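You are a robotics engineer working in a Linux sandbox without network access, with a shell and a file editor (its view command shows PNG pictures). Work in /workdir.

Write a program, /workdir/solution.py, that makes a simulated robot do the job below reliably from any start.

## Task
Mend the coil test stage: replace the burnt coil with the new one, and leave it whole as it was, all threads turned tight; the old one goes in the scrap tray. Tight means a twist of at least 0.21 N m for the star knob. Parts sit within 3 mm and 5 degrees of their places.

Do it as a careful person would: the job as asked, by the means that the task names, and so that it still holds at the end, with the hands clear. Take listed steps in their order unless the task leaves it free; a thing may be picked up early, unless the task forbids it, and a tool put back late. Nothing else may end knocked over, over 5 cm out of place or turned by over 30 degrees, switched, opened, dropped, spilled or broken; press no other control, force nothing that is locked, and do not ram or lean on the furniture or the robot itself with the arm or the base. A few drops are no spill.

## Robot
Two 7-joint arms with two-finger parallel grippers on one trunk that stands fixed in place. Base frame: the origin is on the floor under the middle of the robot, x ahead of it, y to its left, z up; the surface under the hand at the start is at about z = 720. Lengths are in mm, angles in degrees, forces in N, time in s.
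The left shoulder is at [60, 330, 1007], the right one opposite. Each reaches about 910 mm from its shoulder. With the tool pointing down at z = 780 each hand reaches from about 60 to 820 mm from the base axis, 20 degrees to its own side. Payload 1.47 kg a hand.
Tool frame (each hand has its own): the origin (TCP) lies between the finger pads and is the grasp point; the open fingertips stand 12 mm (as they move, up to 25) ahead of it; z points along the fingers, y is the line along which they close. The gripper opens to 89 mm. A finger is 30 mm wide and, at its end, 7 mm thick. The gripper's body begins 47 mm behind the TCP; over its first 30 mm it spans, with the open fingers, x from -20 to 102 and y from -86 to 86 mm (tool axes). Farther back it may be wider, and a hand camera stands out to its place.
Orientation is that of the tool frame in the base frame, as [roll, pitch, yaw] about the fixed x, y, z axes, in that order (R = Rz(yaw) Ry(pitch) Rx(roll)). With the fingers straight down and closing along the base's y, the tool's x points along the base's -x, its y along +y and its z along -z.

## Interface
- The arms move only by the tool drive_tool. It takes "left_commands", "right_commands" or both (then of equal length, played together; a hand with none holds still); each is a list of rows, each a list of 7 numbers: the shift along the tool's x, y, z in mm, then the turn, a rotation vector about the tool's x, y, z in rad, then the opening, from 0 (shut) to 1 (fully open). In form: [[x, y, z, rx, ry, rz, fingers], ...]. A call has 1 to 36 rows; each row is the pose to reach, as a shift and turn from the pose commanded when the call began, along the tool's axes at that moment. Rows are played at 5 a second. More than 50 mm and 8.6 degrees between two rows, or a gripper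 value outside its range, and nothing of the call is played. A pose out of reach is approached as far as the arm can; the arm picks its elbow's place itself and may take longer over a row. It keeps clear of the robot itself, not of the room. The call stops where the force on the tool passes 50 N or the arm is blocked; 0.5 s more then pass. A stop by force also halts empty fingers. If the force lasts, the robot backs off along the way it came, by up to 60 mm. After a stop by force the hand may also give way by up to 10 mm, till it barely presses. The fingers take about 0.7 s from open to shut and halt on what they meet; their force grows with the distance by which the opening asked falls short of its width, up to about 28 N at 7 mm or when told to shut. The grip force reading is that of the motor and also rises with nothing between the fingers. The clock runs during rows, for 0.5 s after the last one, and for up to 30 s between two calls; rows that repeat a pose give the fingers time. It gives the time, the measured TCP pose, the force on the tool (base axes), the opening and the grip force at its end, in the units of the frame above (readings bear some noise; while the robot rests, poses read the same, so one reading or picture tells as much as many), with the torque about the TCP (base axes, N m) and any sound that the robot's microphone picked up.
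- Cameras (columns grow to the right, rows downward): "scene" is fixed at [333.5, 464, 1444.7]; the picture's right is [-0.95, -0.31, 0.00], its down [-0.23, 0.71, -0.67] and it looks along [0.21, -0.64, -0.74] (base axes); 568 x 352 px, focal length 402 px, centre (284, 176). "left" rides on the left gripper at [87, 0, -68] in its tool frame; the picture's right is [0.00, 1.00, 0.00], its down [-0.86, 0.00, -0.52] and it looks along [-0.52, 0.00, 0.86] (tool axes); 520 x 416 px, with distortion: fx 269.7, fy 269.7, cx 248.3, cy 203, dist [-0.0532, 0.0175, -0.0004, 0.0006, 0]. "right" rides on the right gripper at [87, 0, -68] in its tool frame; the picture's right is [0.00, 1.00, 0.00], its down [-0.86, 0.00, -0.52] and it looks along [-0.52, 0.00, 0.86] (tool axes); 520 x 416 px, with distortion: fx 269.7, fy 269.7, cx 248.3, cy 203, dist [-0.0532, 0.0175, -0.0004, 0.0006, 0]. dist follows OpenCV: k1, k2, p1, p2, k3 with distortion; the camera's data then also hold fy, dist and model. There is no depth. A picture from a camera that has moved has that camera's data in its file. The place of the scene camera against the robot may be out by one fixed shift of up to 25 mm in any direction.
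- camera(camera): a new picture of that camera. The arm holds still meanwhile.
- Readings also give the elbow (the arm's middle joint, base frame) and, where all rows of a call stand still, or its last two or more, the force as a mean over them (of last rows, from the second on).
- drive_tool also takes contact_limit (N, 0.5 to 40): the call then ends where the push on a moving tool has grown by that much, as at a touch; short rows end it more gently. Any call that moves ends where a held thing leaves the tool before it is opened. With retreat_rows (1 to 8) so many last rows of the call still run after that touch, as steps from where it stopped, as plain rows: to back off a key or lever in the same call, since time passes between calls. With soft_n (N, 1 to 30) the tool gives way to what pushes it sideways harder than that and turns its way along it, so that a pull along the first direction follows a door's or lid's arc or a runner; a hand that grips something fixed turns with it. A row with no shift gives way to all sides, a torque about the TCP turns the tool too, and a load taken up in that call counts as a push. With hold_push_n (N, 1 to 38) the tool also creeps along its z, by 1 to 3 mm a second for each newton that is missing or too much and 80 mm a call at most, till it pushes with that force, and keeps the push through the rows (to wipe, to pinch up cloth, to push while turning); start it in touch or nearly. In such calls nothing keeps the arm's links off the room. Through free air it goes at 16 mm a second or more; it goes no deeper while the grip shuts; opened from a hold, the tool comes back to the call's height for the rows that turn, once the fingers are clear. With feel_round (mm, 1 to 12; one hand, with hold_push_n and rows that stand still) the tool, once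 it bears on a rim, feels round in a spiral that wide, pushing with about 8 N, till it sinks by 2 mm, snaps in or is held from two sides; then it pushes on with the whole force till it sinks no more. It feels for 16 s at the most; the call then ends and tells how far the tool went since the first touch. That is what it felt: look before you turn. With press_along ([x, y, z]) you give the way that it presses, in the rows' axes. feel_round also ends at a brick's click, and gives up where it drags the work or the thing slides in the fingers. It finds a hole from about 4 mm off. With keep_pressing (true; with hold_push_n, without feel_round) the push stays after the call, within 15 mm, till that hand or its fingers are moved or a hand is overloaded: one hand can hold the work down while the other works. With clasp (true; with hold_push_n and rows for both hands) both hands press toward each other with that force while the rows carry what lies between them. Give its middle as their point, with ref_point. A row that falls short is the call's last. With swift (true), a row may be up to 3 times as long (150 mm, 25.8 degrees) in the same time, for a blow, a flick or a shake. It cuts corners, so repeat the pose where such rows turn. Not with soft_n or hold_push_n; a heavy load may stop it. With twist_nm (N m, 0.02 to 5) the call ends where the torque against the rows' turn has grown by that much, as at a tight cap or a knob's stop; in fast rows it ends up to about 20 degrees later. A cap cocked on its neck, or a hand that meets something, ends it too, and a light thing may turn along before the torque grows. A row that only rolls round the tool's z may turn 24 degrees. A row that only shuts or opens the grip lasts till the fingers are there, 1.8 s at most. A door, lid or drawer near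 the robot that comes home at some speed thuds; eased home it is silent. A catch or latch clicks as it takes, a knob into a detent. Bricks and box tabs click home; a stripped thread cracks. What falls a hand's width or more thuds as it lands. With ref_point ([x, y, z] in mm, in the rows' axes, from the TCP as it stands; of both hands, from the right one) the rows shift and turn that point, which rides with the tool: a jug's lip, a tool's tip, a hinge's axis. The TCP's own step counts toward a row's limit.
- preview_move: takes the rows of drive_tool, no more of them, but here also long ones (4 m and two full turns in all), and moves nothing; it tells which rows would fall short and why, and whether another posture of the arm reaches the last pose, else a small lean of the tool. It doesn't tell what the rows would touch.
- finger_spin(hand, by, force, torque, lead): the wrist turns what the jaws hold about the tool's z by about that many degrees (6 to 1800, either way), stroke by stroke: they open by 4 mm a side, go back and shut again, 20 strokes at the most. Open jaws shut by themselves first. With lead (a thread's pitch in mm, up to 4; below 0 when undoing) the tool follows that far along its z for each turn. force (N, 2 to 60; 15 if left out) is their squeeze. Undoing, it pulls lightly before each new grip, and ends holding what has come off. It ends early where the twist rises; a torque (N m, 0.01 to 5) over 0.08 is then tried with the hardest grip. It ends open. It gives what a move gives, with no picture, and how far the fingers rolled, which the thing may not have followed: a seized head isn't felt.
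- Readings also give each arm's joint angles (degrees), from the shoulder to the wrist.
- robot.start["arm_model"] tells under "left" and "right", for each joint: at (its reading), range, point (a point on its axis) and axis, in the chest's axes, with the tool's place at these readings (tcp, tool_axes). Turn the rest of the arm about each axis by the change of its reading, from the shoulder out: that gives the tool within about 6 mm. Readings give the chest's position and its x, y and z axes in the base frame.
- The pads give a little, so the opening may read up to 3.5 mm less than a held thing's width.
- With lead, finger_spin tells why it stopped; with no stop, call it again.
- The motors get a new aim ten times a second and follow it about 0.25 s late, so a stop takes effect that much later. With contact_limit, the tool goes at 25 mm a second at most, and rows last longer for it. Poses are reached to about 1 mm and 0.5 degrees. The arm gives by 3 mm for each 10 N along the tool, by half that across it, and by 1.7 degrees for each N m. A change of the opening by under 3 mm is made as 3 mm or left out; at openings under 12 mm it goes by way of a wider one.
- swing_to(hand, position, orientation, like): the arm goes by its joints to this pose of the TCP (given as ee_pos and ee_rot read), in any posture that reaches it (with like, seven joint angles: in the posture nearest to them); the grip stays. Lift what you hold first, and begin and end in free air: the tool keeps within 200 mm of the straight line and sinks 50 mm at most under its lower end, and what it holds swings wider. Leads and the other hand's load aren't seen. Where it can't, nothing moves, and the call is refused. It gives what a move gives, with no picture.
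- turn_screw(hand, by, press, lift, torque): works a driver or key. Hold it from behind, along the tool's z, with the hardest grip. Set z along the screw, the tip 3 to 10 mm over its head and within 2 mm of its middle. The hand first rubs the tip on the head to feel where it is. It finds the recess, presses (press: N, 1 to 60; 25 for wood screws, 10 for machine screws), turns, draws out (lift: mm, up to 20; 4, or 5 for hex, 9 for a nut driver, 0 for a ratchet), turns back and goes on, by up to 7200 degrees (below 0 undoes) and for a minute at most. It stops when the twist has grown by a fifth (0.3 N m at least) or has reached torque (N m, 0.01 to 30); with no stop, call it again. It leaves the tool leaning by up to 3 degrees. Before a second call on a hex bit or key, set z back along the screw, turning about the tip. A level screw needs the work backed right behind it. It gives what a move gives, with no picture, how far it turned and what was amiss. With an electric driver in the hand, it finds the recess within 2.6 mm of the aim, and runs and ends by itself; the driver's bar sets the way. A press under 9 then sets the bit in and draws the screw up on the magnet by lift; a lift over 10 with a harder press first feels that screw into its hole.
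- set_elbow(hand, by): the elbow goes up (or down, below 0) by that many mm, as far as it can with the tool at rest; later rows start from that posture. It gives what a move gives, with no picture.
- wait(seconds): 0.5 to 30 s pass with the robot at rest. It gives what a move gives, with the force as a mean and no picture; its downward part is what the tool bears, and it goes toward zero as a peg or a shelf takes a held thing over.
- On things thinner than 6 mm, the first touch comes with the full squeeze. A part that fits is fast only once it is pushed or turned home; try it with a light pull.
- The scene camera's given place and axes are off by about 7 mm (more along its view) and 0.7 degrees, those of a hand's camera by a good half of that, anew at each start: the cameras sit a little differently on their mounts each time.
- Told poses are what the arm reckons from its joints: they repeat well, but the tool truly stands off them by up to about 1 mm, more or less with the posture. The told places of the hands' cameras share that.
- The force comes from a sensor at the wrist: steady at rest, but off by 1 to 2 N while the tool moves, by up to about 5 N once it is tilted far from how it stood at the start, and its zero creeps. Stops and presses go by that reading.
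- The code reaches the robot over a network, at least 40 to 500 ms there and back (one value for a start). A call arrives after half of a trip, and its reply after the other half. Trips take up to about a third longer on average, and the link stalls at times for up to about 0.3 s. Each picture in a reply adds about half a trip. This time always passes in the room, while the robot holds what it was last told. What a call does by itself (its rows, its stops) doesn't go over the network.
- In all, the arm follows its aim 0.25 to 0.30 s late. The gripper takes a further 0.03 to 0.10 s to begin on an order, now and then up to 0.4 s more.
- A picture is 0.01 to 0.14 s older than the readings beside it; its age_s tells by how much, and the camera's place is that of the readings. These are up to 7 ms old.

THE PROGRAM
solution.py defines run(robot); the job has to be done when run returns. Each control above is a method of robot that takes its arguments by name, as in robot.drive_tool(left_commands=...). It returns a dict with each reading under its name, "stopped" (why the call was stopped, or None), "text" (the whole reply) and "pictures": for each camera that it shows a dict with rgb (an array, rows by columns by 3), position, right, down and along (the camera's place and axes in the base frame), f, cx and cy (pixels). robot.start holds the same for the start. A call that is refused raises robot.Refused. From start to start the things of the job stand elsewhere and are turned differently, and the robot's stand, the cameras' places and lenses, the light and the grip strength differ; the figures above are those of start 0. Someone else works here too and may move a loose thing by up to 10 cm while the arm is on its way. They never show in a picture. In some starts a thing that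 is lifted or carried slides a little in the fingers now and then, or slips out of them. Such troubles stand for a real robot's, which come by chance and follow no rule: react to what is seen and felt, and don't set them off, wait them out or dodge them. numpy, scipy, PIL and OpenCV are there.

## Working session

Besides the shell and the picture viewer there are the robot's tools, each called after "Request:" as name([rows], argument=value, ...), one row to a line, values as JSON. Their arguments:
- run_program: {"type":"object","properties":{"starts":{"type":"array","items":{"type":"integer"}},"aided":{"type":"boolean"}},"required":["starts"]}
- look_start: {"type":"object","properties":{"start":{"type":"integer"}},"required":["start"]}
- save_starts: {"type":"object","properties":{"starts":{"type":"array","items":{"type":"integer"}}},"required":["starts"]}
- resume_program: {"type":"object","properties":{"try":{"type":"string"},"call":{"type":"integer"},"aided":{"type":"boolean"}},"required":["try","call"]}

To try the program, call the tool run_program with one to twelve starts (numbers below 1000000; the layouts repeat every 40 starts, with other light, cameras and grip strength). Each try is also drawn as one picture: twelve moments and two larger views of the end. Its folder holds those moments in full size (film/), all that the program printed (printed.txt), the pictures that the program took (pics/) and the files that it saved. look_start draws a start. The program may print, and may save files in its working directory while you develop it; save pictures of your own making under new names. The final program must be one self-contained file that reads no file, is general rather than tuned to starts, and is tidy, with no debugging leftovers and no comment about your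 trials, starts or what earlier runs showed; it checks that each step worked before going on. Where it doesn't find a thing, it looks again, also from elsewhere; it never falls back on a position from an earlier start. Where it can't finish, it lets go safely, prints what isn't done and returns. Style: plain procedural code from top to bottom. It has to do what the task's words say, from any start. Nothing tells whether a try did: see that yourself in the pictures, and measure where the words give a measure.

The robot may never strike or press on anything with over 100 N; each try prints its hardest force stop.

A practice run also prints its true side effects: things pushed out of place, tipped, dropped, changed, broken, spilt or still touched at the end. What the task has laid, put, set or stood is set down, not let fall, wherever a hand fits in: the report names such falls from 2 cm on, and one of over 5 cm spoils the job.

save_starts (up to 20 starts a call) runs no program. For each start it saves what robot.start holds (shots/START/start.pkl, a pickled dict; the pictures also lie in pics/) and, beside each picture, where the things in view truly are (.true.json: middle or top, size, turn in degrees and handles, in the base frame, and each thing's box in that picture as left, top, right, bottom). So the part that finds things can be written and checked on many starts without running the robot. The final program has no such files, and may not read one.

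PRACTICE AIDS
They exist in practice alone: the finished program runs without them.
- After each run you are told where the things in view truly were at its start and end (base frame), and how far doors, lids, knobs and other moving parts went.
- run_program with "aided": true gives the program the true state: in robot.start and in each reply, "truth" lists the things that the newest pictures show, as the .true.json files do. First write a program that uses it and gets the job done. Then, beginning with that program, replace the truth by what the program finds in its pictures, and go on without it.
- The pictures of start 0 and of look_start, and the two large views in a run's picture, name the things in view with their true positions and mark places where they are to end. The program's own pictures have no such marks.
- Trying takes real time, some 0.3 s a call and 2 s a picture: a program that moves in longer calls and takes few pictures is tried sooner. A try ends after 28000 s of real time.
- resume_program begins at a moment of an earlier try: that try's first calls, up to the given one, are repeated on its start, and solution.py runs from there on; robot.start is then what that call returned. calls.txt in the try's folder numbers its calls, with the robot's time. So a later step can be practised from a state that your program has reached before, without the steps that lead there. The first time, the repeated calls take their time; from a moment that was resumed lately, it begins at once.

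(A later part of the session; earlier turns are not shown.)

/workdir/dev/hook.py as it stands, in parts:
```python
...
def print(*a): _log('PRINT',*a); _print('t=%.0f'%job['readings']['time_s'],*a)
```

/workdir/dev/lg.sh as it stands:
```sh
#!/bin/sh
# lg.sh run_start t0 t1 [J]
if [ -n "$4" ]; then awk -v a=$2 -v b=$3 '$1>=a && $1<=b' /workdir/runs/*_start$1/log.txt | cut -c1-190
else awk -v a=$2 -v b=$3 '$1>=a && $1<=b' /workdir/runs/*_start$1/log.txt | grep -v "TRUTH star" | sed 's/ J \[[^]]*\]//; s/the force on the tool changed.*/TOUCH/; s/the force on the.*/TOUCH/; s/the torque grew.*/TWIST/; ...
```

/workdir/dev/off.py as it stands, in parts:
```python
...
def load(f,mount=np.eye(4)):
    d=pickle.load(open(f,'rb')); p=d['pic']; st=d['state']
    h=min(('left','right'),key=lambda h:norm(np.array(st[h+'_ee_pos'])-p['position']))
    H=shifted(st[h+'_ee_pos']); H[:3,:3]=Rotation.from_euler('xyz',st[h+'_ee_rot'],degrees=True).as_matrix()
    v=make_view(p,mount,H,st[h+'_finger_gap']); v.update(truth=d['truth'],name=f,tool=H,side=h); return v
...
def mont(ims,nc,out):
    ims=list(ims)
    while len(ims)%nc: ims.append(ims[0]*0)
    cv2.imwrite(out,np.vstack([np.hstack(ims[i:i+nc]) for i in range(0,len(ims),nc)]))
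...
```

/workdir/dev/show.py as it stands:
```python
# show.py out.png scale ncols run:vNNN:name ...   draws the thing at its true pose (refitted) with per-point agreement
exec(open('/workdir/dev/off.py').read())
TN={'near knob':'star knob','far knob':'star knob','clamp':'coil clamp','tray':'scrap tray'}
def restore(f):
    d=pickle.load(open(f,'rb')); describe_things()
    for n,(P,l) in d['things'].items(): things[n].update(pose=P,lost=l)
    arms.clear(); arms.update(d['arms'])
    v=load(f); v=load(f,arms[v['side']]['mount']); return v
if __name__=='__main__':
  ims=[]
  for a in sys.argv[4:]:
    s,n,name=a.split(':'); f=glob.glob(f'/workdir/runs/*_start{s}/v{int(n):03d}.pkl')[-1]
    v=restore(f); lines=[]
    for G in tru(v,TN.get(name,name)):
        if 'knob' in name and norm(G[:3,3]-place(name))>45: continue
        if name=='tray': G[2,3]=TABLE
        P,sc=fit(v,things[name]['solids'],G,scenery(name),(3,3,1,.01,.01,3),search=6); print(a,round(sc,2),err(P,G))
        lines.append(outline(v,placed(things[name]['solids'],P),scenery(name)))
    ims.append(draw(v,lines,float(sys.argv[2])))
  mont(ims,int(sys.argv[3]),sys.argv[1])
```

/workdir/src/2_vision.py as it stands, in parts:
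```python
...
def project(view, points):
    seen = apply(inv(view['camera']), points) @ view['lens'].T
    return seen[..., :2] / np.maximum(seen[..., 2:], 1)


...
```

Request:
run_program(starts=[163,164,165,166,168,169,170,172,174,176,177,193], aided=true)

```text
start 163: the program ran to its end; ended at 809 s after 492 calls; force stops 0; side effects: none; picture: runs/014_start163/film.png
truly, at the start (base frame, mm): new coil middle [461.0, -244.0, 745.0], turned -40.0 degrees; coil clamp middle [615.0, -50.0, 799.0], turned -90.0 degrees; star knob middle [562.0, -50.0, 803.0], turned -90.0 degrees; star knob middle [668.0, -50.0, 803.0], turned -90.0 degrees; burnt coil middle [615.0, -50.0, 761.0], turned -90.0 degrees; scrap top [510.0, 203.0, 724.0], turned -80.0 degrees; scrap tray middle [510.0, 203.0, 735.0], turned -80.0 degrees; terminal block middle [545.0, -465.0, 741.0], turned -90.0 degrees; blue relay middle [615.0, -465.0, 744.0], turned -90.0 degrees; blue relay middle [545.0, -525.0, 744.0], turned 0.0 degrees
truly, at the end (base frame, mm): new coil middle [614.0, -50.0, 761.0], turned -89.0 degrees; coil clamp middle [615.0, -49.0, 799.0], turned -90.0 degrees; star knob middle [562.0, -50.0, 803.0], turned -10.0 degrees; star knob middle [668.0, -50.0, 803.0], turned -17.0 degrees; burnt coil middle [510.0, 203.0, 749.0], turned -90.0 degrees; scrap top [510.0, 203.0, 724.0], turned -80.0 degrees; terminal block middle [545.0, -465.0, 741.0], turned -90.0 degrees; red magnet middle [465.0, 500.0, 730.0], turned -90.0 degrees; blue relay middle [545.0, -525.0, 744.0], turned 0.0 degrees; blue magnet middle [480.0, 555.0, 730.0], turned -90.0 degrees; left parts holder middle [580.0, -495.0, 728.0], turned -90.0 degrees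; thumb nut middle [595.0, 505.0, 727.0], turned -90.0 degrees; scrap tray middle [510.0, 203.0, 735.0], turned -80.0 degrees; ball bearing middle [555.0, 605.0, 725.0], turned -90.0 degrees; thumb nut middle [625.0, 565.0, 727.0], turned -90.0 degrees; rotor sensor middle [705.0, 495.0, 737.0], turned -90.0 degrees
t=658 The far knob is tight at 0.38 N m.
t=803 The near knob is tight at 0.35 N m.
t=809 The stage is mended.

start 164: the program ran to its end; ended at 801 s after 474 calls; force stops 0; side effects: none; picture: runs/014_start164/film.png
truly, at the start (base frame, mm): new coil middle [482.0, -138.0, 745.0], turned 38.0 degrees; coil clamp middle [615.0, 100.0, 799.0], turned -90.0 degrees; star knob middle [562.0, 100.0, 803.0], turned -90.0 degrees; star knob middle [668.0, 100.0, 803.0], turned -90.0 degrees; burnt coil middle [615.0, 100.0, 761.0], turned -90.0 degrees; scrap top [548.0, 348.0, 724.0], turned -105.0 degrees; scrap tray middle [548.0, 348.0, 735.0], turned -105.0 degrees; terminal block middle [545.0, -315.0, 741.0], turned -90.0 degrees; blue relay middle [615.0, -315.0, 744.0], turned -90.0 degrees; blue relay middle [545.0, -375.0, 744.0], turned 0.0 degrees; left parts holder middle [580.0, -345.0, 728.0], turned -90.0 degrees; yellow fuse middle [615.0, -375.0, 741.0], turned 0.0 degrees; leaflet middle [842.0, 95.0, 853.0], turned -81.0 degrees
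truly, at the end (base frame, mm): new coil middle [615.0, 100.0, 761.0], turned 90.0 degrees; coil clamp middle [615.0, 100.0, 799.0], turned -90.0 degrees; star knob middle [406.0, 87.0, 729.0], turned -52.0 degrees; burnt coil middle [549.0, 347.0, 749.0], turned -90.0 degrees; scrap top [548.0, 348.0, 724.0], turned -105.0 degrees; blue relay middle [545.0, -375.0, 744.0], turned 0.0 degrees; terminal block middle [545.0, -315.0, 741.0], turned -90.0 degrees; scrap tray middle [548.0, 348.0, 735.0], turned -105.0 degrees; yellow fuse middle [615.0, -375.0, 741.0], turned 0.0 degrees; left parts holder middle [580.0, -345.0, 728.0], turned -90.0 degrees; blue relay middle [615.0, -315.0, 744.0], turned -90.0 degrees
t=684 The far knob is tight at 0.33 N m.
t=710 Trouble: the near knob slipped out of the fingers.
t=736 Trouble: the fingers missed the near knob.
t=749 Trouble: the fingers missed the near knob.
t=763 Trouble: the fingers missed the near knob.
t=777 Trouble: the fingers missed the near knob.
t=791 Trouble: the fingers missed the near knob.
t=801 Not done: screw the near knob tight.

start 165: the program ran to its end; ended at 791 s after 482 calls; force stops 0; side effects: none; picture: runs/014_start165/film.png
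truly, at the start (base frame, mm): new coil middle [532.0, -28.0, 745.0], turned -103.0 degrees; coil clamp middle [665.0, 100.0, 799.0], turned -90.0 degrees; star knob middle [612.0, 100.0, 803.0], turned -90.0 degrees; star knob middle [718.0, 100.0, 803.0], turned -90.0 degrees; burnt coil middle [665.0, 100.0, 761.0], turned -90.0 degrees; scrap top [512.0, 242.0, 724.0], turned -115.0 degrees; scrap tray middle [512.0, 242.0, 735.0], turned -115.0 degrees; red magnet middle [515.0, 650.0, 730.0], turned -90.0 degrees; thumb nut middle [645.0, 655.0, 727.0], turned -90.0 degrees; terminal block middle [595.0, -315.0, 741.0], turned -90.0 degrees; blue magnet middle [530.0, 705.0, 730.0], turned -90.0 degrees
truly, at the end (base frame, mm): new coil middle [666.0, 101.0, 761.0], turned -89.0 degrees; coil clamp middle [665.0, 100.0, 799.0], turned -90.0 degrees; star knob middle [612.0, 100.0, 803.0], turned 80.0 degrees; star knob middle [718.0, 100.0, 803.0], turned 70.0 degrees; burnt coil middle [512.0, 241.0, 749.0], turned -90.0 degrees; scrap top [512.0, 242.0, 724.0], turned -115.0 degrees; scrap tray middle [512.0, 242.0, 735.0], turned -115.0 degrees; left parts holder middle [630.0, -345.0, 728.0], turned -90.0 degrees; red magnet middle [515.0, 650.0, 730.0], turned -90.0 degrees; blue magnet middle [530.0, 705.0, 730.0], turned -90.0 degrees; thumb nut middle [645.0, 655.0, 727.0], turned -90.0 degrees
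t=642 The far knob is tight at 0.34 N m.
t=786 The near knob is tight at 0.35 N m.
t=791 The stage is mended.

start 166: the program ran to its end; ended at 286 s after 190 calls; force stops 0; side effects: none; picture: runs/014_start166/film.png
truly, at the start (base frame, mm): new coil middle [364.0, -174.0, 745.0], turned -16.0 degrees; coil clamp middle [615.0, 0.0, 799.0], turned -90.0 degrees; star knob middle [562.0, 0.0, 803.0], turned -90.0 degrees; star knob middle [668.0, 0.0, 803.0], turned -90.0 degrees; burnt coil middle [615.0, 0.0, 761.0], turned -90.0 degrees; scrap top [588.0, 260.0, 724.0], turned -78.0 degrees; scrap tray middle [588.0, 260.0, 735.0], turned -78.0 degrees; terminal block middle [545.0, -415.0, 741.0], turned -90.0 degrees; blue relay middle [615.0, -415.0, 744.0], turned -90.0 degrees; blue relay middle [545.0, -475.0, 744.0], turned 0.0 degrees; left parts holder middle [580.0, -445.0, 728.0], turned -90.0 degrees; yellow fuse middle [615.0, -475.0, 741.0], turned 0.0 degrees
truly, at the end (base frame, mm): new coil middle [364.0, -174.0, 745.0], turned -16.0 degrees; coil clamp middle [615.0, 0.0, 799.0], turned -90.0 degrees; star knob middle [463.0, 236.0, 729.0], turned 175.0 degrees; star knob middle [668.0, 0.0, 803.0], turned -90.0 degrees; burnt coil middle [615.0, 0.0, 761.0], turned -90.0 degrees; scrap top [588.0, 260.0, 724.0], turned -78.0 degrees; terminal block middle [545.0, -415.0, 741.0], turned -90.0 degrees; blue relay middle [545.0, -475.0, 744.0], turned 0.0 degrees; blue relay middle [615.0, -415.0, 744.0], turned -90.0 degrees; left parts holder middle [580.0, -445.0, 728.0], turned -90.0 degrees; yellow fuse middle [615.0, -475.0, 741.0], turned 0.0 degrees; scrap tray middle [588.0, 260.0, 735.0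], turned -78.0 degrees; thumb nut middle [595.0, 555.0, 727.0], turned -90.0 degrees; ball bearing middle [555.0, 655.0, 725.0], turned -90.0 degrees; sensor holder middle [705.0, 545.0, 726.0], turned -90.0 degrees
t=190 Trouble: the near knob slipped out of the fingers.
t=229 Trouble: the fingers missed the near knob.
t=242 Trouble: the fingers missed the near knob.
t=255 Trouble: the fingers missed the near knob.
t=268 Trouble: the fingers missed the near knob.
t=281 Trouble: the fingers missed the near knob.
t=286 Not done: take the near knob off; take the far knob off; take the clamp off; put the burnt coil in the tray; seat the new coil; put the clamp back; screw the far knob tight; screw the near knob tight.

start 168: the program ran to its end; ended at 765 s after 487 calls; force stops 0; side effects: none; picture: runs/014_start168/film.png
truly, at the start (base frame, mm): new coil middle [452.0, -305.0, 745.0], turned 3.0 degrees; coil clamp middle [615.0, -100.0, 799.0], turned -90.0 degrees; star knob middle [562.0, -100.0, 803.0], turned -90.0 degrees; star knob middle [668.0, -100.0, 803.0], turned -90.0 degrees; burnt coil middle [615.0, -100.0, 761.0], turned -90.0 degrees; scrap top [559.0, 171.0, 724.0], turned -102.0 degrees; scrap tray middle [559.0, 171.0, 735.0], turned -102.0 degrees; red magnet middle [465.0, 450.0, 730.0], turned -90.0 degrees
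truly, at the end (base frame, mm): new coil middle [615.0, -100.0, 761.0], turned -91.0 degrees; coil clamp middle [614.0, -100.0, 799.0], turned -90.0 degrees; star knob middle [562.0, -100.0, 803.0], turned -16.0 degrees; star knob middle [668.0, -100.0, 803.0], turned -21.0 degrees; burnt coil middle [559.0, 172.0, 749.0], turned -90.0 degrees; red magnet middle [465.0, 450.0, 730.0], turned -90.0 degrees; blue magnet middle [480.0, 505.0, 730.0], turned -90.0 degrees; terminal block middle [545.0, -515.0, 741.0], turned -90.0 degrees; blue relay middle [545.0, -575.0, 744.0], turned 0.0 degrees; ball bearing middle [555.0, 555.0, 725.0], turned -90.0 degrees; left parts holder middle [580.0, -545.0, 728.0], turned -90.0 degrees; scrap tray middle [559.0, 171.0, 735.0], turned -102.0 degrees
t=621 The far knob is tight at 0.34 N m.
t=759 The near knob is tight at 0.35 N m.
t=765 The stage is mended.

start 169: the program ran to its end; ended at 759 s after 489 calls; force stops 0; side effects: none; picture: runs/014_start169/film.png
truly, at the start (base frame, mm): new coil middle [389.0, -223.0, 745.0], turned -25.0 degrees; coil clamp middle [615.0, -50.0, 799.0], turned -90.0 degrees; star knob middle [562.0, -50.0, 803.0], turned -90.0 degrees; star knob middle [668.0, -50.0, 803.0], turned -90.0 degrees; burnt coil middle [615.0, -50.0, 761.0], turned -90.0 degrees; scrap top [607.0, 230.0, 724.0], turned -80.0 degrees; scrap tray middle [607.0, 230.0, 735.0], turned -80.0 degrees; terminal block middle [545.0, -465.0, 741.0], turned -90.0 degrees; blue relay middle [615.0, -465.0, 744.0], turned -90.0 degrees
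truly, at the end (base frame, mm): new coil middle [614.0, -49.0, 761.0], turned 90.0 degrees; coil clamp middle [615.0, -50.0, 799.0], turned -90.0 degrees; star knob middle [562.0, -50.0, 803.0], turned -9.0 degrees; star knob middle [668.0, -50.0, 803.0], turned -14.0 degrees; burnt coil middle [607.0, 232.0, 749.0], turned -90.0 degrees; scrap top [607.0, 230.0, 724.0], turned -80.0 degrees; terminal block middle [545.0, -465.0, 741.0], turned -90.0 degrees; blue relay middle [545.0, -525.0, 744.0], turned 0.0 degrees; left parts holder middle [580.0, -495.0, 728.0], turned -90.0 degrees; scrap tray middle [607.0, 230.0, 735.0], turned -80.0 degrees
t=621 The far knob is tight at 0.34 N m.
t=753 The near knob is tight at 0.35 N m.
t=759 The stage is mended.

start 170: the program ran to its end; ended at 903 s after 514 calls; force stops 0; side effects: none; picture: runs/014_start170/film.png
truly, at the start (base frame, mm): new coil middle [519.0, -161.0, 745.0], turned 84.0 degrees; coil clamp middle [665.0, -100.0, 799.0], turned -90.0 degrees; star knob middle [612.0, -100.0, 803.0], turned -90.0 degrees; star knob middle [718.0, -100.0, 803.0], turned -90.0 degrees; burnt coil middle [665.0, -100.0, 761.0], turned -90.0 degrees; scrap top [602.0, 161.0, 724.0], turned -119.0 degrees; scrap tray middle [602.0, 161.0, 735.0], turned -119.0 degrees
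truly, at the end (base frame, mm): new coil middle [665.0, -100.0, 761.0], turned 90.0 degrees; coil clamp middle [665.0, -100.0, 799.0], turned -90.0 degrees; star knob middle [612.0, -100.0, 803.0], turned -16.0 degrees; star knob middle [718.0, -100.0, 803.0], turned -22.0 degrees; burnt coil middle [602.0, 159.0, 749.0], turned -90.0 degrees; scrap top [602.0, 161.0, 724.0], turned -119.0 degrees; blue relay middle [665.0, -515.0, 744.0], turned -90.0 degrees; left parts holder middle [630.0, -545.0, 728.0], turned -90.0 degrees; yellow fuse middle [665.0, -575.0, 741.0], turned 0.0 degrees; scrap tray middle [602.0, 161.0, 735.0], turned -119.0 degrees; rotor sensor middle [755.0, 445.0, 737.0], turned -90.0 degrees; sensor holder middle [755.0, 445.0, 726.0], turned -90.0 degrees
t=729 The far knob is tight at 0.40 N m.
t=896 The near knob is tight at 0.35 N m.
t=902 The stage is mended.

start 172: the program ran to its end; ended at 865 s after 487 calls; force stops 0; side effects: none; picture: runs/014_start172/film.png
truly, at the start (base frame, mm): new coil middle [568.0, -164.0, 745.0], turned 28.0 degrees; coil clamp middle [615.0, 50.0, 799.0], turned -90.0 degrees; star knob middle [562.0, 50.0, 803.0], turned -90.0 degrees; star knob middle [668.0, 50.0, 803.0], turned -90.0 degrees; burnt coil middle [615.0, 50.0, 761.0], turned -90.0 degrees; scrap top [616.0, 307.0, 724.0], turned -103.0 degrees; terminal block middle [545.0, -365.0, 741.0], turned -90.0 degrees; blue relay middle [615.0, -365.0, 744.0], turned -90.0 degrees; blue relay middle [545.0, -425.0, 744.0], turned 0.0 degrees; scrap tray middle [616.0, 307.0, 735.0], turned -103.0 degrees; left parts holder middle [580.0, -395.0, 728.0], turned -90.0 degrees
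truly, at the end (base frame, mm): new coil middle [616.0, 51.0, 761.0], turned 90.0 degrees; coil clamp middle [614.0, 50.0, 799.0], turned -90.0 degrees; star knob middle [562.0, 50.0, 803.0], turned 75.0 degrees; star knob middle [668.0, 50.0, 803.0], turned 80.0 degrees; burnt coil middle [617.0, 306.0, 749.0], turned -90.0 degrees; scrap top [616.0, 307.0, 724.0], turned -103.0 degrees; blue relay middle [545.0, -425.0, 744.0], turned 0.0 degrees; terminal block middle [545.0, -365.0, 741.0], turned -90.0 degrees; left parts holder middle [580.0, -395.0, 728.0], turned -90.0 degrees; scrap tray middle [616.0, 307.0, 735.0], turned -103.0 degrees; blue magnet middle [480.0, 655.0, 730.0], turned -90.0 degrees; thumb nut middle [595.0, 605.0, 727.0], turned -90.0 degrees; thumb nut middle [625.0, 665.0, 727.0], turned -90.0 degrees; rotor sensor middle [705.0, 595.0, 737.0], turned -90.0 degrees; ball bearing middle [555.0, 705.0, 725.0], turned -90.0 degrees; sensor holder middle [705.0, 595.0, 726.0], turned -90.0 degrees
t=701 The far knob is tight at 0.39 N m.
t=856 The near knob is tight at 0.34 N m.
t=865 The stage is mended.

start 174: the program ran to its end; ended at 1170 s after 623 calls; force stops 0; side effects: none; picture: runs/014_start174/film.png
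truly, at the start (base frame, mm): new coil middle [613.0, -243.0, 745.0], turned 111.0 degrees; coil clamp middle [665.0, 50.0, 799.0], turned -90.0 degrees; star knob middle [612.0, 50.0, 803.0], turned -90.0 degrees; star knob middle [718.0, 50.0, 803.0], turned -90.0 degrees; burnt coil middle [665.0, 50.0, 761.0], turned -90.0 degrees; scrap top [502.0, 233.0, 724.0], turned -80.0 degrees; scrap tray middle [502.0, 233.0, 735.0], turned -80.0 degrees; terminal block middle [595.0, -365.0, 741.0], turned -90.0 degrees; blue relay middle [595.0, -425.0, 744.0], turned 0.0 degrees; blue relay middle [665.0, -365.0, 744.0], turned -90.0 degrees
truly, at the end (base frame, mm): new coil middle [665.0, 50.0, 761.0], turned 90.0 degrees; coil clamp middle [665.0, 50.0, 799.0], turned -90.0 degrees; star knob middle [612.0, 50.0, 803.0], turned 77.0 degrees; star knob middle [718.0, 50.0, 803.0], turned -42.0 degrees; burnt coil middle [503.0, 232.0, 749.0], turned -89.0 degrees; scrap top [502.0, 233.0, 724.0], turned -80.0 degrees; blue relay middle [595.0, -425.0, 744.0], turned 0.0 degrees; terminal block middle [595.0, -365.0, 741.0], turned -90.0 degrees; scrap tray middle [502.0, 233.0, 735.0], turned -80.0 degrees; left parts holder middle [630.0, -395.0, 728.0], turned -90.0 degrees; blue relay middle [665.0, -365.0, 744.0], turned -90.0 degrees; yellow fuse middle [665.0, -425.0, 741.0], turned 0.0 degrees
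t=1009 The far knob is tight at 0.34 N m.
t=1162 The near knob is tight at 0.34 N m.
t=1169 The stage is mended.

start 176: the program ran to its end; ended at 841 s after 500 calls; force stops 0; side effects: none; picture: runs/014_start176/film.png
truly, at the start (base frame, mm): new coil middle [558.0, -259.0, 745.0], turned 157.0 degrees; coil clamp middle [615.0, -50.0, 799.0], turned -90.0 degrees; star knob middle [562.0, -50.0, 803.0], turned -90.0 degrees; star knob middle [668.0, -50.0, 803.0], turned -90.0 degrees; burnt coil middle [615.0, -50.0, 761.0], turned -90.0 degrees; scrap top [622.0, 210.0, 724.0], turned -113.0 degrees; scrap tray middle [622.0, 210.0, 735.0], turned -113.0 degrees; terminal block middle [545.0, -465.0, 741.0], turned -90.0 degrees; blue relay middle [615.0, -465.0, 744.0], turned -90.0 degrees; blue relay middle [545.0, -525.0, 744.0], turned 0.0 degrees
truly, at the end (base frame, mm): coil clamp middle [615.0, -50.0, 799.0], turned -90.0 degrees; burnt coil middle [621.0, 209.0, 749.0], turned -90.0 degrees; scrap top [622.0, 210.0, 724.0], turned -113.0 degrees; terminal block middle [545.0, -465.0, 741.0], turned -90.0 degrees; red magnet middle [465.0, 500.0, 730.0], turned -90.0 degrees; blue relay middle [545.0, -525.0, 744.0], turned 0.0 degrees; blue magnet middle [480.0, 555.0, 730.0], turned -90.0 degrees; left parts holder middle [580.0, -495.0, 728.0], turned -90.0 degrees; thumb nut middle [595.0, 505.0, 727.0], turned -90.0 degrees; ball bearing middle [555.0, 605.0, 725.0], turned -90.0 degrees; thumb nut middle [625.0, 565.0, 727.0], turned -90.0 degrees; scrap tray middle [622.0, 210.0, 735.0], turned -113.0 degrees; rotor sensor middle [705.0, 495.0, 737.0], turned -90.0 degrees; sensor holder middle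 [705.0, 495.0, 726.0], turned -90.0 degrees; strobe disc middle [710.0, 590.0, 730.0], turned -90.0 degrees
t=685 The far knob is tight at 0.36 N m.
t=834 The near knob is tight at 0.38 N m.
t=841 The stage is mended.

start 177: the program ran to its end; ended at 1186 s after 611 calls; force stops 0; side effects: none; picture: runs/014_start177/film.png
truly, at the start (base frame, mm): new coil middle [594.0, -226.0, 745.0], turned 70.0 degrees; coil clamp middle [665.0, -50.0, 799.0], turned -90.0 degrees; star knob middle [612.0, -50.0, 803.0], turned -90.0 degrees; star knob middle [718.0, -50.0, 803.0], turned -90.0 degrees; burnt coil middle [665.0, -50.0, 761.0], turned -90.0 degrees; scrap top [598.0, 182.0, 724.0], turned -94.0 degrees; scrap tray middle [598.0, 182.0, 735.0], turned -94.0 degrees; terminal block middle [595.0, -465.0, 741.0], turned -90.0 degrees
truly, at the end (base frame, mm): new coil middle [665.0, -50.0, 761.0], turned 90.0 degrees; coil clamp middle [665.0, -50.0, 799.0], turned -90.0 degrees; star knob middle [612.0, -50.0, 803.0], turned -14.0 degrees; star knob middle [718.0, -50.0, 803.0], turned -108.0 degrees; burnt coil middle [597.0, 181.0, 749.0], turned -90.0 degrees; scrap top [598.0, 182.0, 724.0], turned -94.0 degrees; thumb nut middle [645.0, 505.0, 727.0], turned -90.0 degrees; scrap tray middle [598.0, 182.0, 735.0], turned -94.0 degrees; rotor sensor middle [755.0, 495.0, 737.0], turned -90.0 degrees; sensor holder middle [755.0, 495.0, 726.0], turned -90.0 degrees
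t=1003 The far knob is tight at 0.45 N m.
t=1178 The near knob is tight at 0.39 N m.
t=1186 The stage is mended.

start 193: the program ran to its end; ended at 1195 s after 696 calls; force stops 0; side effects: none; picture: runs/014_start193/film.png
truly, at the start (base frame, mm): new coil middle [678.0, -228.0, 745.0], turned 14.0 degrees; coil clamp middle [665.0, 0.0, 799.0], turned -90.0 degrees; star knob middle [612.0, 0.0, 803.0], turned -90.0 degrees; star knob middle [718.0, 0.0, 803.0], turned -90.0 degrees; burnt coil middle [665.0, 0.0, 761.0], turned -90.0 degrees; scrap top [583.0, 268.0, 724.0], turned -85.0 degrees; scrap tray middle [583.0, 268.0, 735.0], turned -85.0 degrees; red magnet middle [515.0, 550.0, 730.0], turned -90.0 degrees; terminal block middle [595.0, -415.0, 741.0], turned -90.0 degrees; thumb nut middle [645.0, 555.0, 727.0], turned -90.0 degrees
truly, at the end (base frame, mm): new coil middle [665.0, 0.0, 761.0], turned 89.0 degrees; coil clamp middle [666.0, 1.0, 799.0], turned -90.0 degrees; star knob middle [612.0, 0.0, 803.0], turned -7.0 degrees; star knob middle [718.0, 0.0, 803.0], turned -154.0 degrees; burnt coil middle [584.0, 267.0, 749.0], turned -90.0 degrees; scrap top [583.0, 268.0, 724.0], turned -85.0 degrees; terminal block middle [595.0, -415.0, 741.0], turned -90.0 degrees; blue relay middle [595.0, -475.0, 744.0], turned 0.0 degrees; scrap tray middle [583.0, 268.0, 735.0], turned -85.0 degrees; left parts holder middle [630.0, -445.0, 728.0], turned -90.0 degrees; blue relay middle [665.0, -415.0, 744.0], turned -90.0 degrees; yellow fuse middle [665.0, -475.0, 741.0], turned 0.0 degrees
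t=1038 The far knob is tight at 0.33 N m.
t=1188 The near knob is tight at 0.35 N m.
t=1195 The stage is mended.
```

```bash
cd /workdir; dev/lg.sh 164 700 737; echo; dev/lg.sh 166 183 230; grep -h "TRUTH" runs/014_start16[46]/log.txt | tail -12
```

```text
 700.4 come_down/cross_to/move l [334.3, 100.2, 750.2] y145.7 l-0.3 g43.8 F [0.5, 0.1, 0.3] Tz 0.0 
 703.1 mount/pick/close_on l [334.3, 100.3, 750.3] y145.7 l-0.3 g30.8 F [0.1, 0.1, 0.6] Tz 0.0 
 704.7 pick/lift/move l [334.3, 100.1, 763.3] y145.6 l-0.2 g30.8 F [0.2, -0.1, 0.4] Tz 0.0 
 706.1 travel/cross_to/move l [333.6, 100.6, 856.1] y145.6 l-0.2 g30.8 F [0.2, -0.2, 0.0] Tz -0.01 
 708.6 !!! heard thud
 708.6 travel/cross_to/move l [471.1, 100.8, 855.5] y216.3 l0.0 g0.0 F [0.1, 0.2, 0.3] Tz 0.0 @ 10 the held thing left the tool; the commanded 
 710.2 cross_to/move/open_fingers l [471.2, 101.1, 855.3] y216.3 l0.0 g43.8 F [0.2, 0.3, 0.6] Tz 0.0 
 710.2 PRINT Trouble: the near knob slipped out of the fingers.
 711.2 travel/cross_to/move l [471.1, 100.5, 866.3] y216.3 l0.0 g43.8 F [0.1, 0.5, 0.4] Tz 0.0 
 713.8 travel/cross_to/move l [470.6, 101.2, 909.6] y150.6 l-0.4 g43.8 F [0.5, 0.5, 0.3] Tz -0.01 
 714.8 travel/cross_to/move l [470.8, 100.8, 910.1] y151.3 l0.3 g43.8 F [0.1, 0.2, 0.5] Tz 0.0 
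 716.4 hover_over/search/open_fingers l [470.9, 100.8, 910.1] y151.3 l0.3 g88.9 F [0.3, 0.2, 0.9] Tz 0.0 
 717.6 LOOK v035 left stage ([614.6, 100.3], -0.06)
 717.6   SEE spot near knob True 0.87 ([411.6, 85.6, 733.0], 19.0, 'tilt', 0.0) ('TRUE', [405.0, 87.0, 729.0], -52.0, 180)
 719.8 travel/cross_to/move l [411.2, 85.8, 866.2] y144.8 l-0.1 g88.9 F [0.2, 0.0, 1.0] Tz 0.0 
 723.3 travel/cross_to/move l [411.5, 85.6, 799.4] y144.8 l0.0 g88.9 F [0.2, 0.2, 0.7] Tz -0.01 
 724.7 pick/hover_over/open_fingers l [411.6, 85.6, 799.5] y145.3 l0.0 g80.1 F [0.2, 0.3, 0.7] Tz -0.01 
 726.0 LOOK v036 left stage ([614.6, 100.3], -0.06)
 726.0   SEE refit near knob True 0.73 ([410.5, 83.6, 733.0], 25.0, 'tilt', 0.0) ('TRUE', [405.0, 87.0, 729.0], -52.0, 180)
 728.0 pick/come_down/open_fingers l [411.6, 85.6, 799.5] y145.3 l0.0 g44.1 F [-0.1, 0.5, 0.6] Tz -0.01 
 729.8 come_down/cross_to/move l [411.0, 83.7, 778.4] y150.9 l0.1 g44.1 F [0.1, 0.0, 0.6] Tz 0.0 
 731.6 come_down/cross_to/move l [410.2, 83.8, 755.1] y150.9 l0.1 g44.1 F [0.3, -0.3, 1.2] Tz 0.0 
 734.4 mount/pick/close_on l [411.1, 83.5, 755.8] y150.9 l0.1 g16.8 F [-0.5, 0.4, 3.9] Tz 0.0 
 735.8 pick/close_on/open_fingers l [410.5, 84.3, 754.9] y150.9 l0.1 g43.8 F [0.1, 0.2, 1.0] Tz 0.0 
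 735.8 PRINT Trouble: the fingers missed the near knob.

 184.0 unscrew/comes_off/move r [562.1, 0.6, 842.4] y-35.9 l-0.1 g30.8 F [-0.2, 0.3, -0.5] Tz -0.01 
 184.9 set_down/cross_to/move r [561.7, 0.2, 856.8] y-35.9 l-0.1 g30.8 F [-0.1, 0.1, -0.6] Tz -0.01 
 188.0 !!! heard thud
 188.0 set_down/cross_to/move r [412.8, -0.5, 857.3] y-130.1 l-0.4 g0.0 F [-0.2, 0.0, -0.1] Tz 0.0 @ 14 the held thing left the tool; the commanded
 189.5 cross_to/move/open_fingers r [413.1, -0.5, 857.4] y-130.0 l-0.4 g44.0 F [-0.2, 0.0, -0.2] Tz 0.0 
 189.5 PRINT Trouble: the near knob slipped out of the fingers.
 190.4 rest/cross_to/move r [412.8, -1.0, 865.7] y-130.0 l-0.4 g44.0 F [0.0, 0.0, -0.1] Tz -0.02 
 194.1 rest/cross_to/move r [419.5, -399.1, 999.6] y-180.2 l-0.1 g44.0 F [-0.3, -0.1, -0.3] Tz -0.01 
 195.6 rest/cross_to/move r [419.8, -401.0, 999.7] y-179.9 l-0.0 g44.0 F [-0.1, 0.0, -0.1] Tz -0.01 
 198.4 travel/cross_to/move l [412.6, -0.1, 909.4] y137.2 l0.1 g88.8 F [-0.5, 0.5, 0.1] Tz 0.01 
 199.3 travel/cross_to/move l [414.1, 0.7, 910.4] y136.6 l-0.2 g88.8 F [-0.4, 0.0, -0.1] Tz 0.01 
 200.3 hover_over/search/open_fingers l [413.9, 0.8, 910.0] y136.6 l-0.2 g88.8 F [-0.4, 0.0, 0.0] Tz 0.01 
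 201.4 LOOK v013 left stage ([614.5, 0.6], 0.19)
 201.4   SEE spot near knob True 0.67 ([461.4, 228.3, 733.0], -15.2, 'tilt', 0.0) ('TRUE', [462.0, 236.0, 729.0], 176.0, 180)
 205.1 travel/cross_to/move l [460.1, 229.6, 866.1] y183.0 l0.1 g88.8 F [-0.3, 0.3, -0.1] Tz 0.01 
 208.6 travel/cross_to/move l [461.7, 227.9, 799.1] y182.9 l-0.0 g88.8 F [-0.3, 0.1, -0.3] Tz 0.01 
 209.9 pick/hover_over/open_fingers l [461.9, 227.9, 799.3] y182.9 l-0.0 g80.0 F [-0.3, 0.2, -0.1] Tz 0.01 
 210.9 LOOK v014 left stage ([614.5, 0.6], 0.19)
 210.9   SEE refit near knob True 0.67 ([467.2, 236.8, 733.0], 32.3, 'tilt', 0.0) ('TRUE', [462.0, 236.0, 729.0], 176.0, 180)
 213.1 travel/cross_to/move l [461.7, 228.0, 866.9] y183.0 l-0.0 g80.0 F [-0.1, 0.1, 0.3] Tz 0.0 
 214.5 travel/cross_to/move l [467.5, 237.1, 865.0] y158.2 l0.2 g80.0 F [-0.2, -0.2, -0.2] Tz 0.0 
 217.9 travel/cross_to/move l [467.1, 236.7, 799.0] y158.2 l-0.1 g80.0 F [-0.2, -0.1, 0.2] Tz 0.01 
 219.1 pick/hover_over/open_fingers l [467.3, 236.6, 799.4] y158.2 l-0.2 g80.0 F [-0.3, -0.1, 0.1] Tz 0.01 
 220.2 LOOK v015 left stage ([614.5, 0.6], 0.19)
 220.2   SEE refit near knob True 0.72 ([466.9, 234.1, 733.0], 37.1, 'tilt', 0.0) ('TRUE', [462.0, 236.0, 729.0], 176.0, 180)
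 221.6 pick/come_down/open_fingers l [467.3, 236.6, 799.3] y158.2 l-0.2 g44.0 F [-0.2, -0.1, 0.2] Tz 0.01 
 223.2 come_down/cross_to/move l [466.9, 233.6, 779.0] y163.1 l0.1 g44.0 F [-0.6, 0.0, -0.1] Tz 0.01 
 224.8 come_down/cross_to/move l [467.3, 234.5, 754.5] y163.1 l0.1 g44.0 F [-0.2, 0.0, 0.0] Tz 0.01 
 227.3 park/pick/close_on l [467.4, 234.3, 755.2] y163.0 l-0.0 g16.8 F [0.2, 0.1, 1.8] Tz 0.01 
 228.7 pick/close_on/open_fingers l [466.8, 234.0, 754.2] y163.0 l-0.0 g43.6 F [-0.4, 0.1, 0.1] Tz 0.01 
 228.7 PRINT Trouble: the fingers missed the near knob.
 708.6     TRUTH star knob [410.0, 90.0, 735.0] -23.0 158 held ['near knob']
 710.2     TRUTH star knob [405.0, 87.0, 729.0] -52.0 180 held []
   1.7     TRUTH new coil [364.0, -174.0, 745.0] -16.0 0 held []
   1.7     TRUTH coil clamp [615.0, 0.0, 799.0] -90.0 0 held []
   1.7     TRUTH star knob [562.0, 0.0, 803.0] -90.0 0 held []
   1.7     TRUTH star knob [668.0, 0.0, 803.0] -90.0 0 held []
   1.7     TRUTH burnt coil [615.0, 0.0, 761.0] -90.0 0 held []
   1.7     TRUTH scrap tray [588.0, 260.0, 735.0] -78.0 0 held []
 131.2     TRUTH star knob [562.0, 0.0, 807.0] -90.0 0 held []
 182.2     TRUTH star knob [562.0, 1.0, 811.0] -89.0 0 held []
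 188.0     TRUTH star knob [455.0, 215.0, 738.0] 168.0 146 held ['near knob']
 189.5     TRUTH star knob [462.0, 236.0, 729.0] 176.0 180 held []
```

```bash
cd /workdir; export OMP_NUM_THREADS=1 OPENBLAS_NUM_THREADS=1; python3 - <<'E'
exec(open('/workdir/dev/bench.py').read().split("if __name__=='__main__':\n    out")[0])
ims=[]
for f in ['014_start164/v035','014_start164/v036','014_start166/v013','014_start166/v015']:
    v=restore(f'/workdir/runs/{f}.pkl'); t=[t for t in v['truth'] if t['name']=='star knob' and t['tilt']>90][0]
    u=project(v,np.array(t['centre'])).astype(int); im=v['rgb'].astype(np.uint8)[:,:,::-1].copy()
    c=cv2.resize(cv2.copyMakeBorder(im,40,40,40,40,0)[u[1]:u[1]+80,u[0]:u[0]+80],(200,200),interpolation=cv2.INTER_CUBIC); im[-200:,:200]=c; ims.append(im)
mont(ims,2,'pics/g.png')
m=pickle.load(open('/workdir/shots/0/start.pkl','rb'))['arm_model']['right']
print(m)
E
```

```text
{'at': [-63.98, -37.14, 50.05, 122.19, 27.74, 84.36, 156.68], 'range': [[-175.0, 175.0], [-116.0, 118.0], [-175.0, 175.0], [-3.0, 181.0], [-175.0, 175.0], [-95.0, 178.0], [-175.0, 175.0]], 'point': [[60.0, -330.0, 0.0], [60.0, -330.0, 0.0], [-17.6, -171.0, 233.6], [30.4, -177.5, 253.9], [363.8, -281.9, 289.2], [363.8, -281.9, 289.2], [433.8, -312.0, 192.3]], 'axis': [[0.0, 0.0, 1.0], [0.8986, 0.4387, 0.0], [-0.2649, 0.5425, 0.7972], [0.309, 0.8309, -0.4628], [0.9142, -0.3937, -0.0965], [0.3956, 0.9184, 0.0006], [0.0018, -0.0001, -1.0]], 'slides': [False, False, False, False, False, False, False], 'tcp': [434.0, -312.0, 42.5], 'tool_axes': [[-1.0, -0.0003, -0.0018], [-0.0003, 1.0, -0.0001], [0.0018, -0.0001, -1.0]]}
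```

View /workdir/pics/g.png

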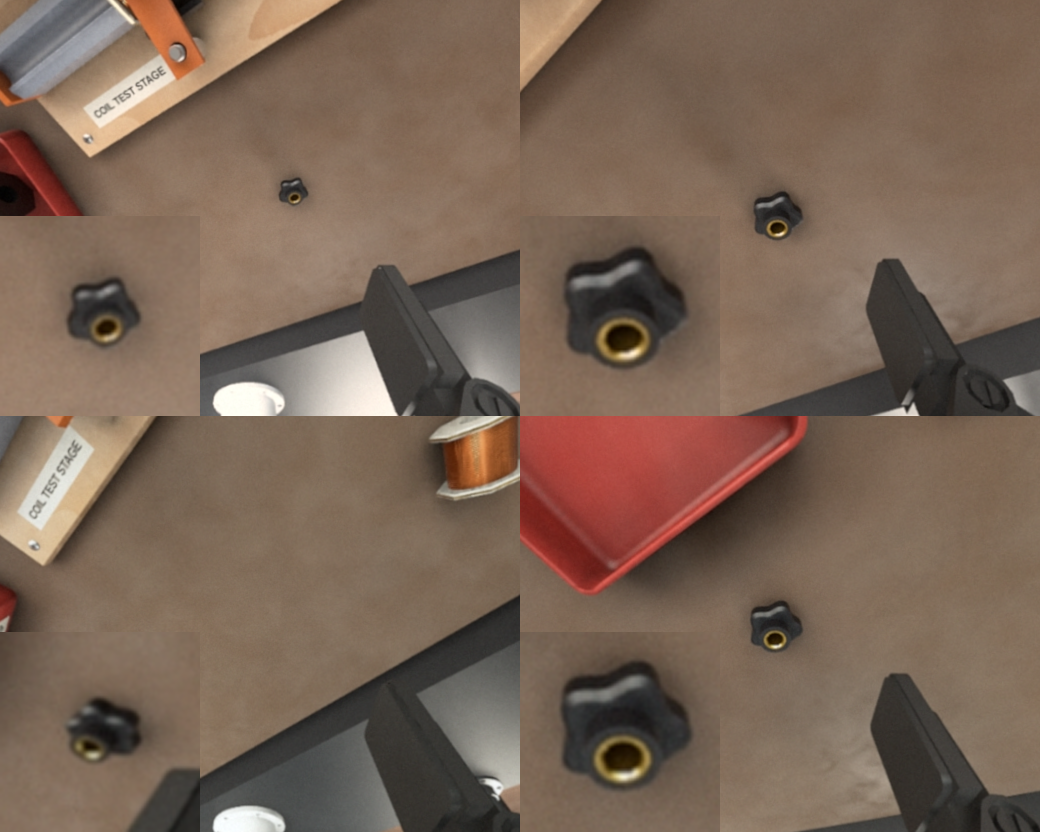

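```bash
cd /workdir; python3 - <<'E'
import json,glob,pickle,numpy as np
seen={}
for d in sorted(glob.glob('runs/01[234]_*')):
    st=None
    for f in sorted(glob.glob(d+'/v0[01]*.pkl')):
        for t in pickle.load(open(f,'rb'))['truth'] or []:
            if t['name']=='coil clamp' and st is None: st=np.array(t['centre'])
            if st is not None and t['name'] not in('coil clamp','star knob','new coil','burnt coil','scrap tray','scrap top'):
                seen.setdefault(t['name'],set()).add((tuple((np.array(t['centre'])-[*st[:2],720]).astype(int).tolist()),int(t['yaw']),tuple(t.get('size') or [])))
for k,v in seen.items(): print(k,sorted(v)[:12 if k=='leaflet' else 2])
E
cp -r src dev/src_v1
```

```text
Traceback (most recent call last):
  File "<stdin>", line 9, in <module>
KeyError: 'centre'
```

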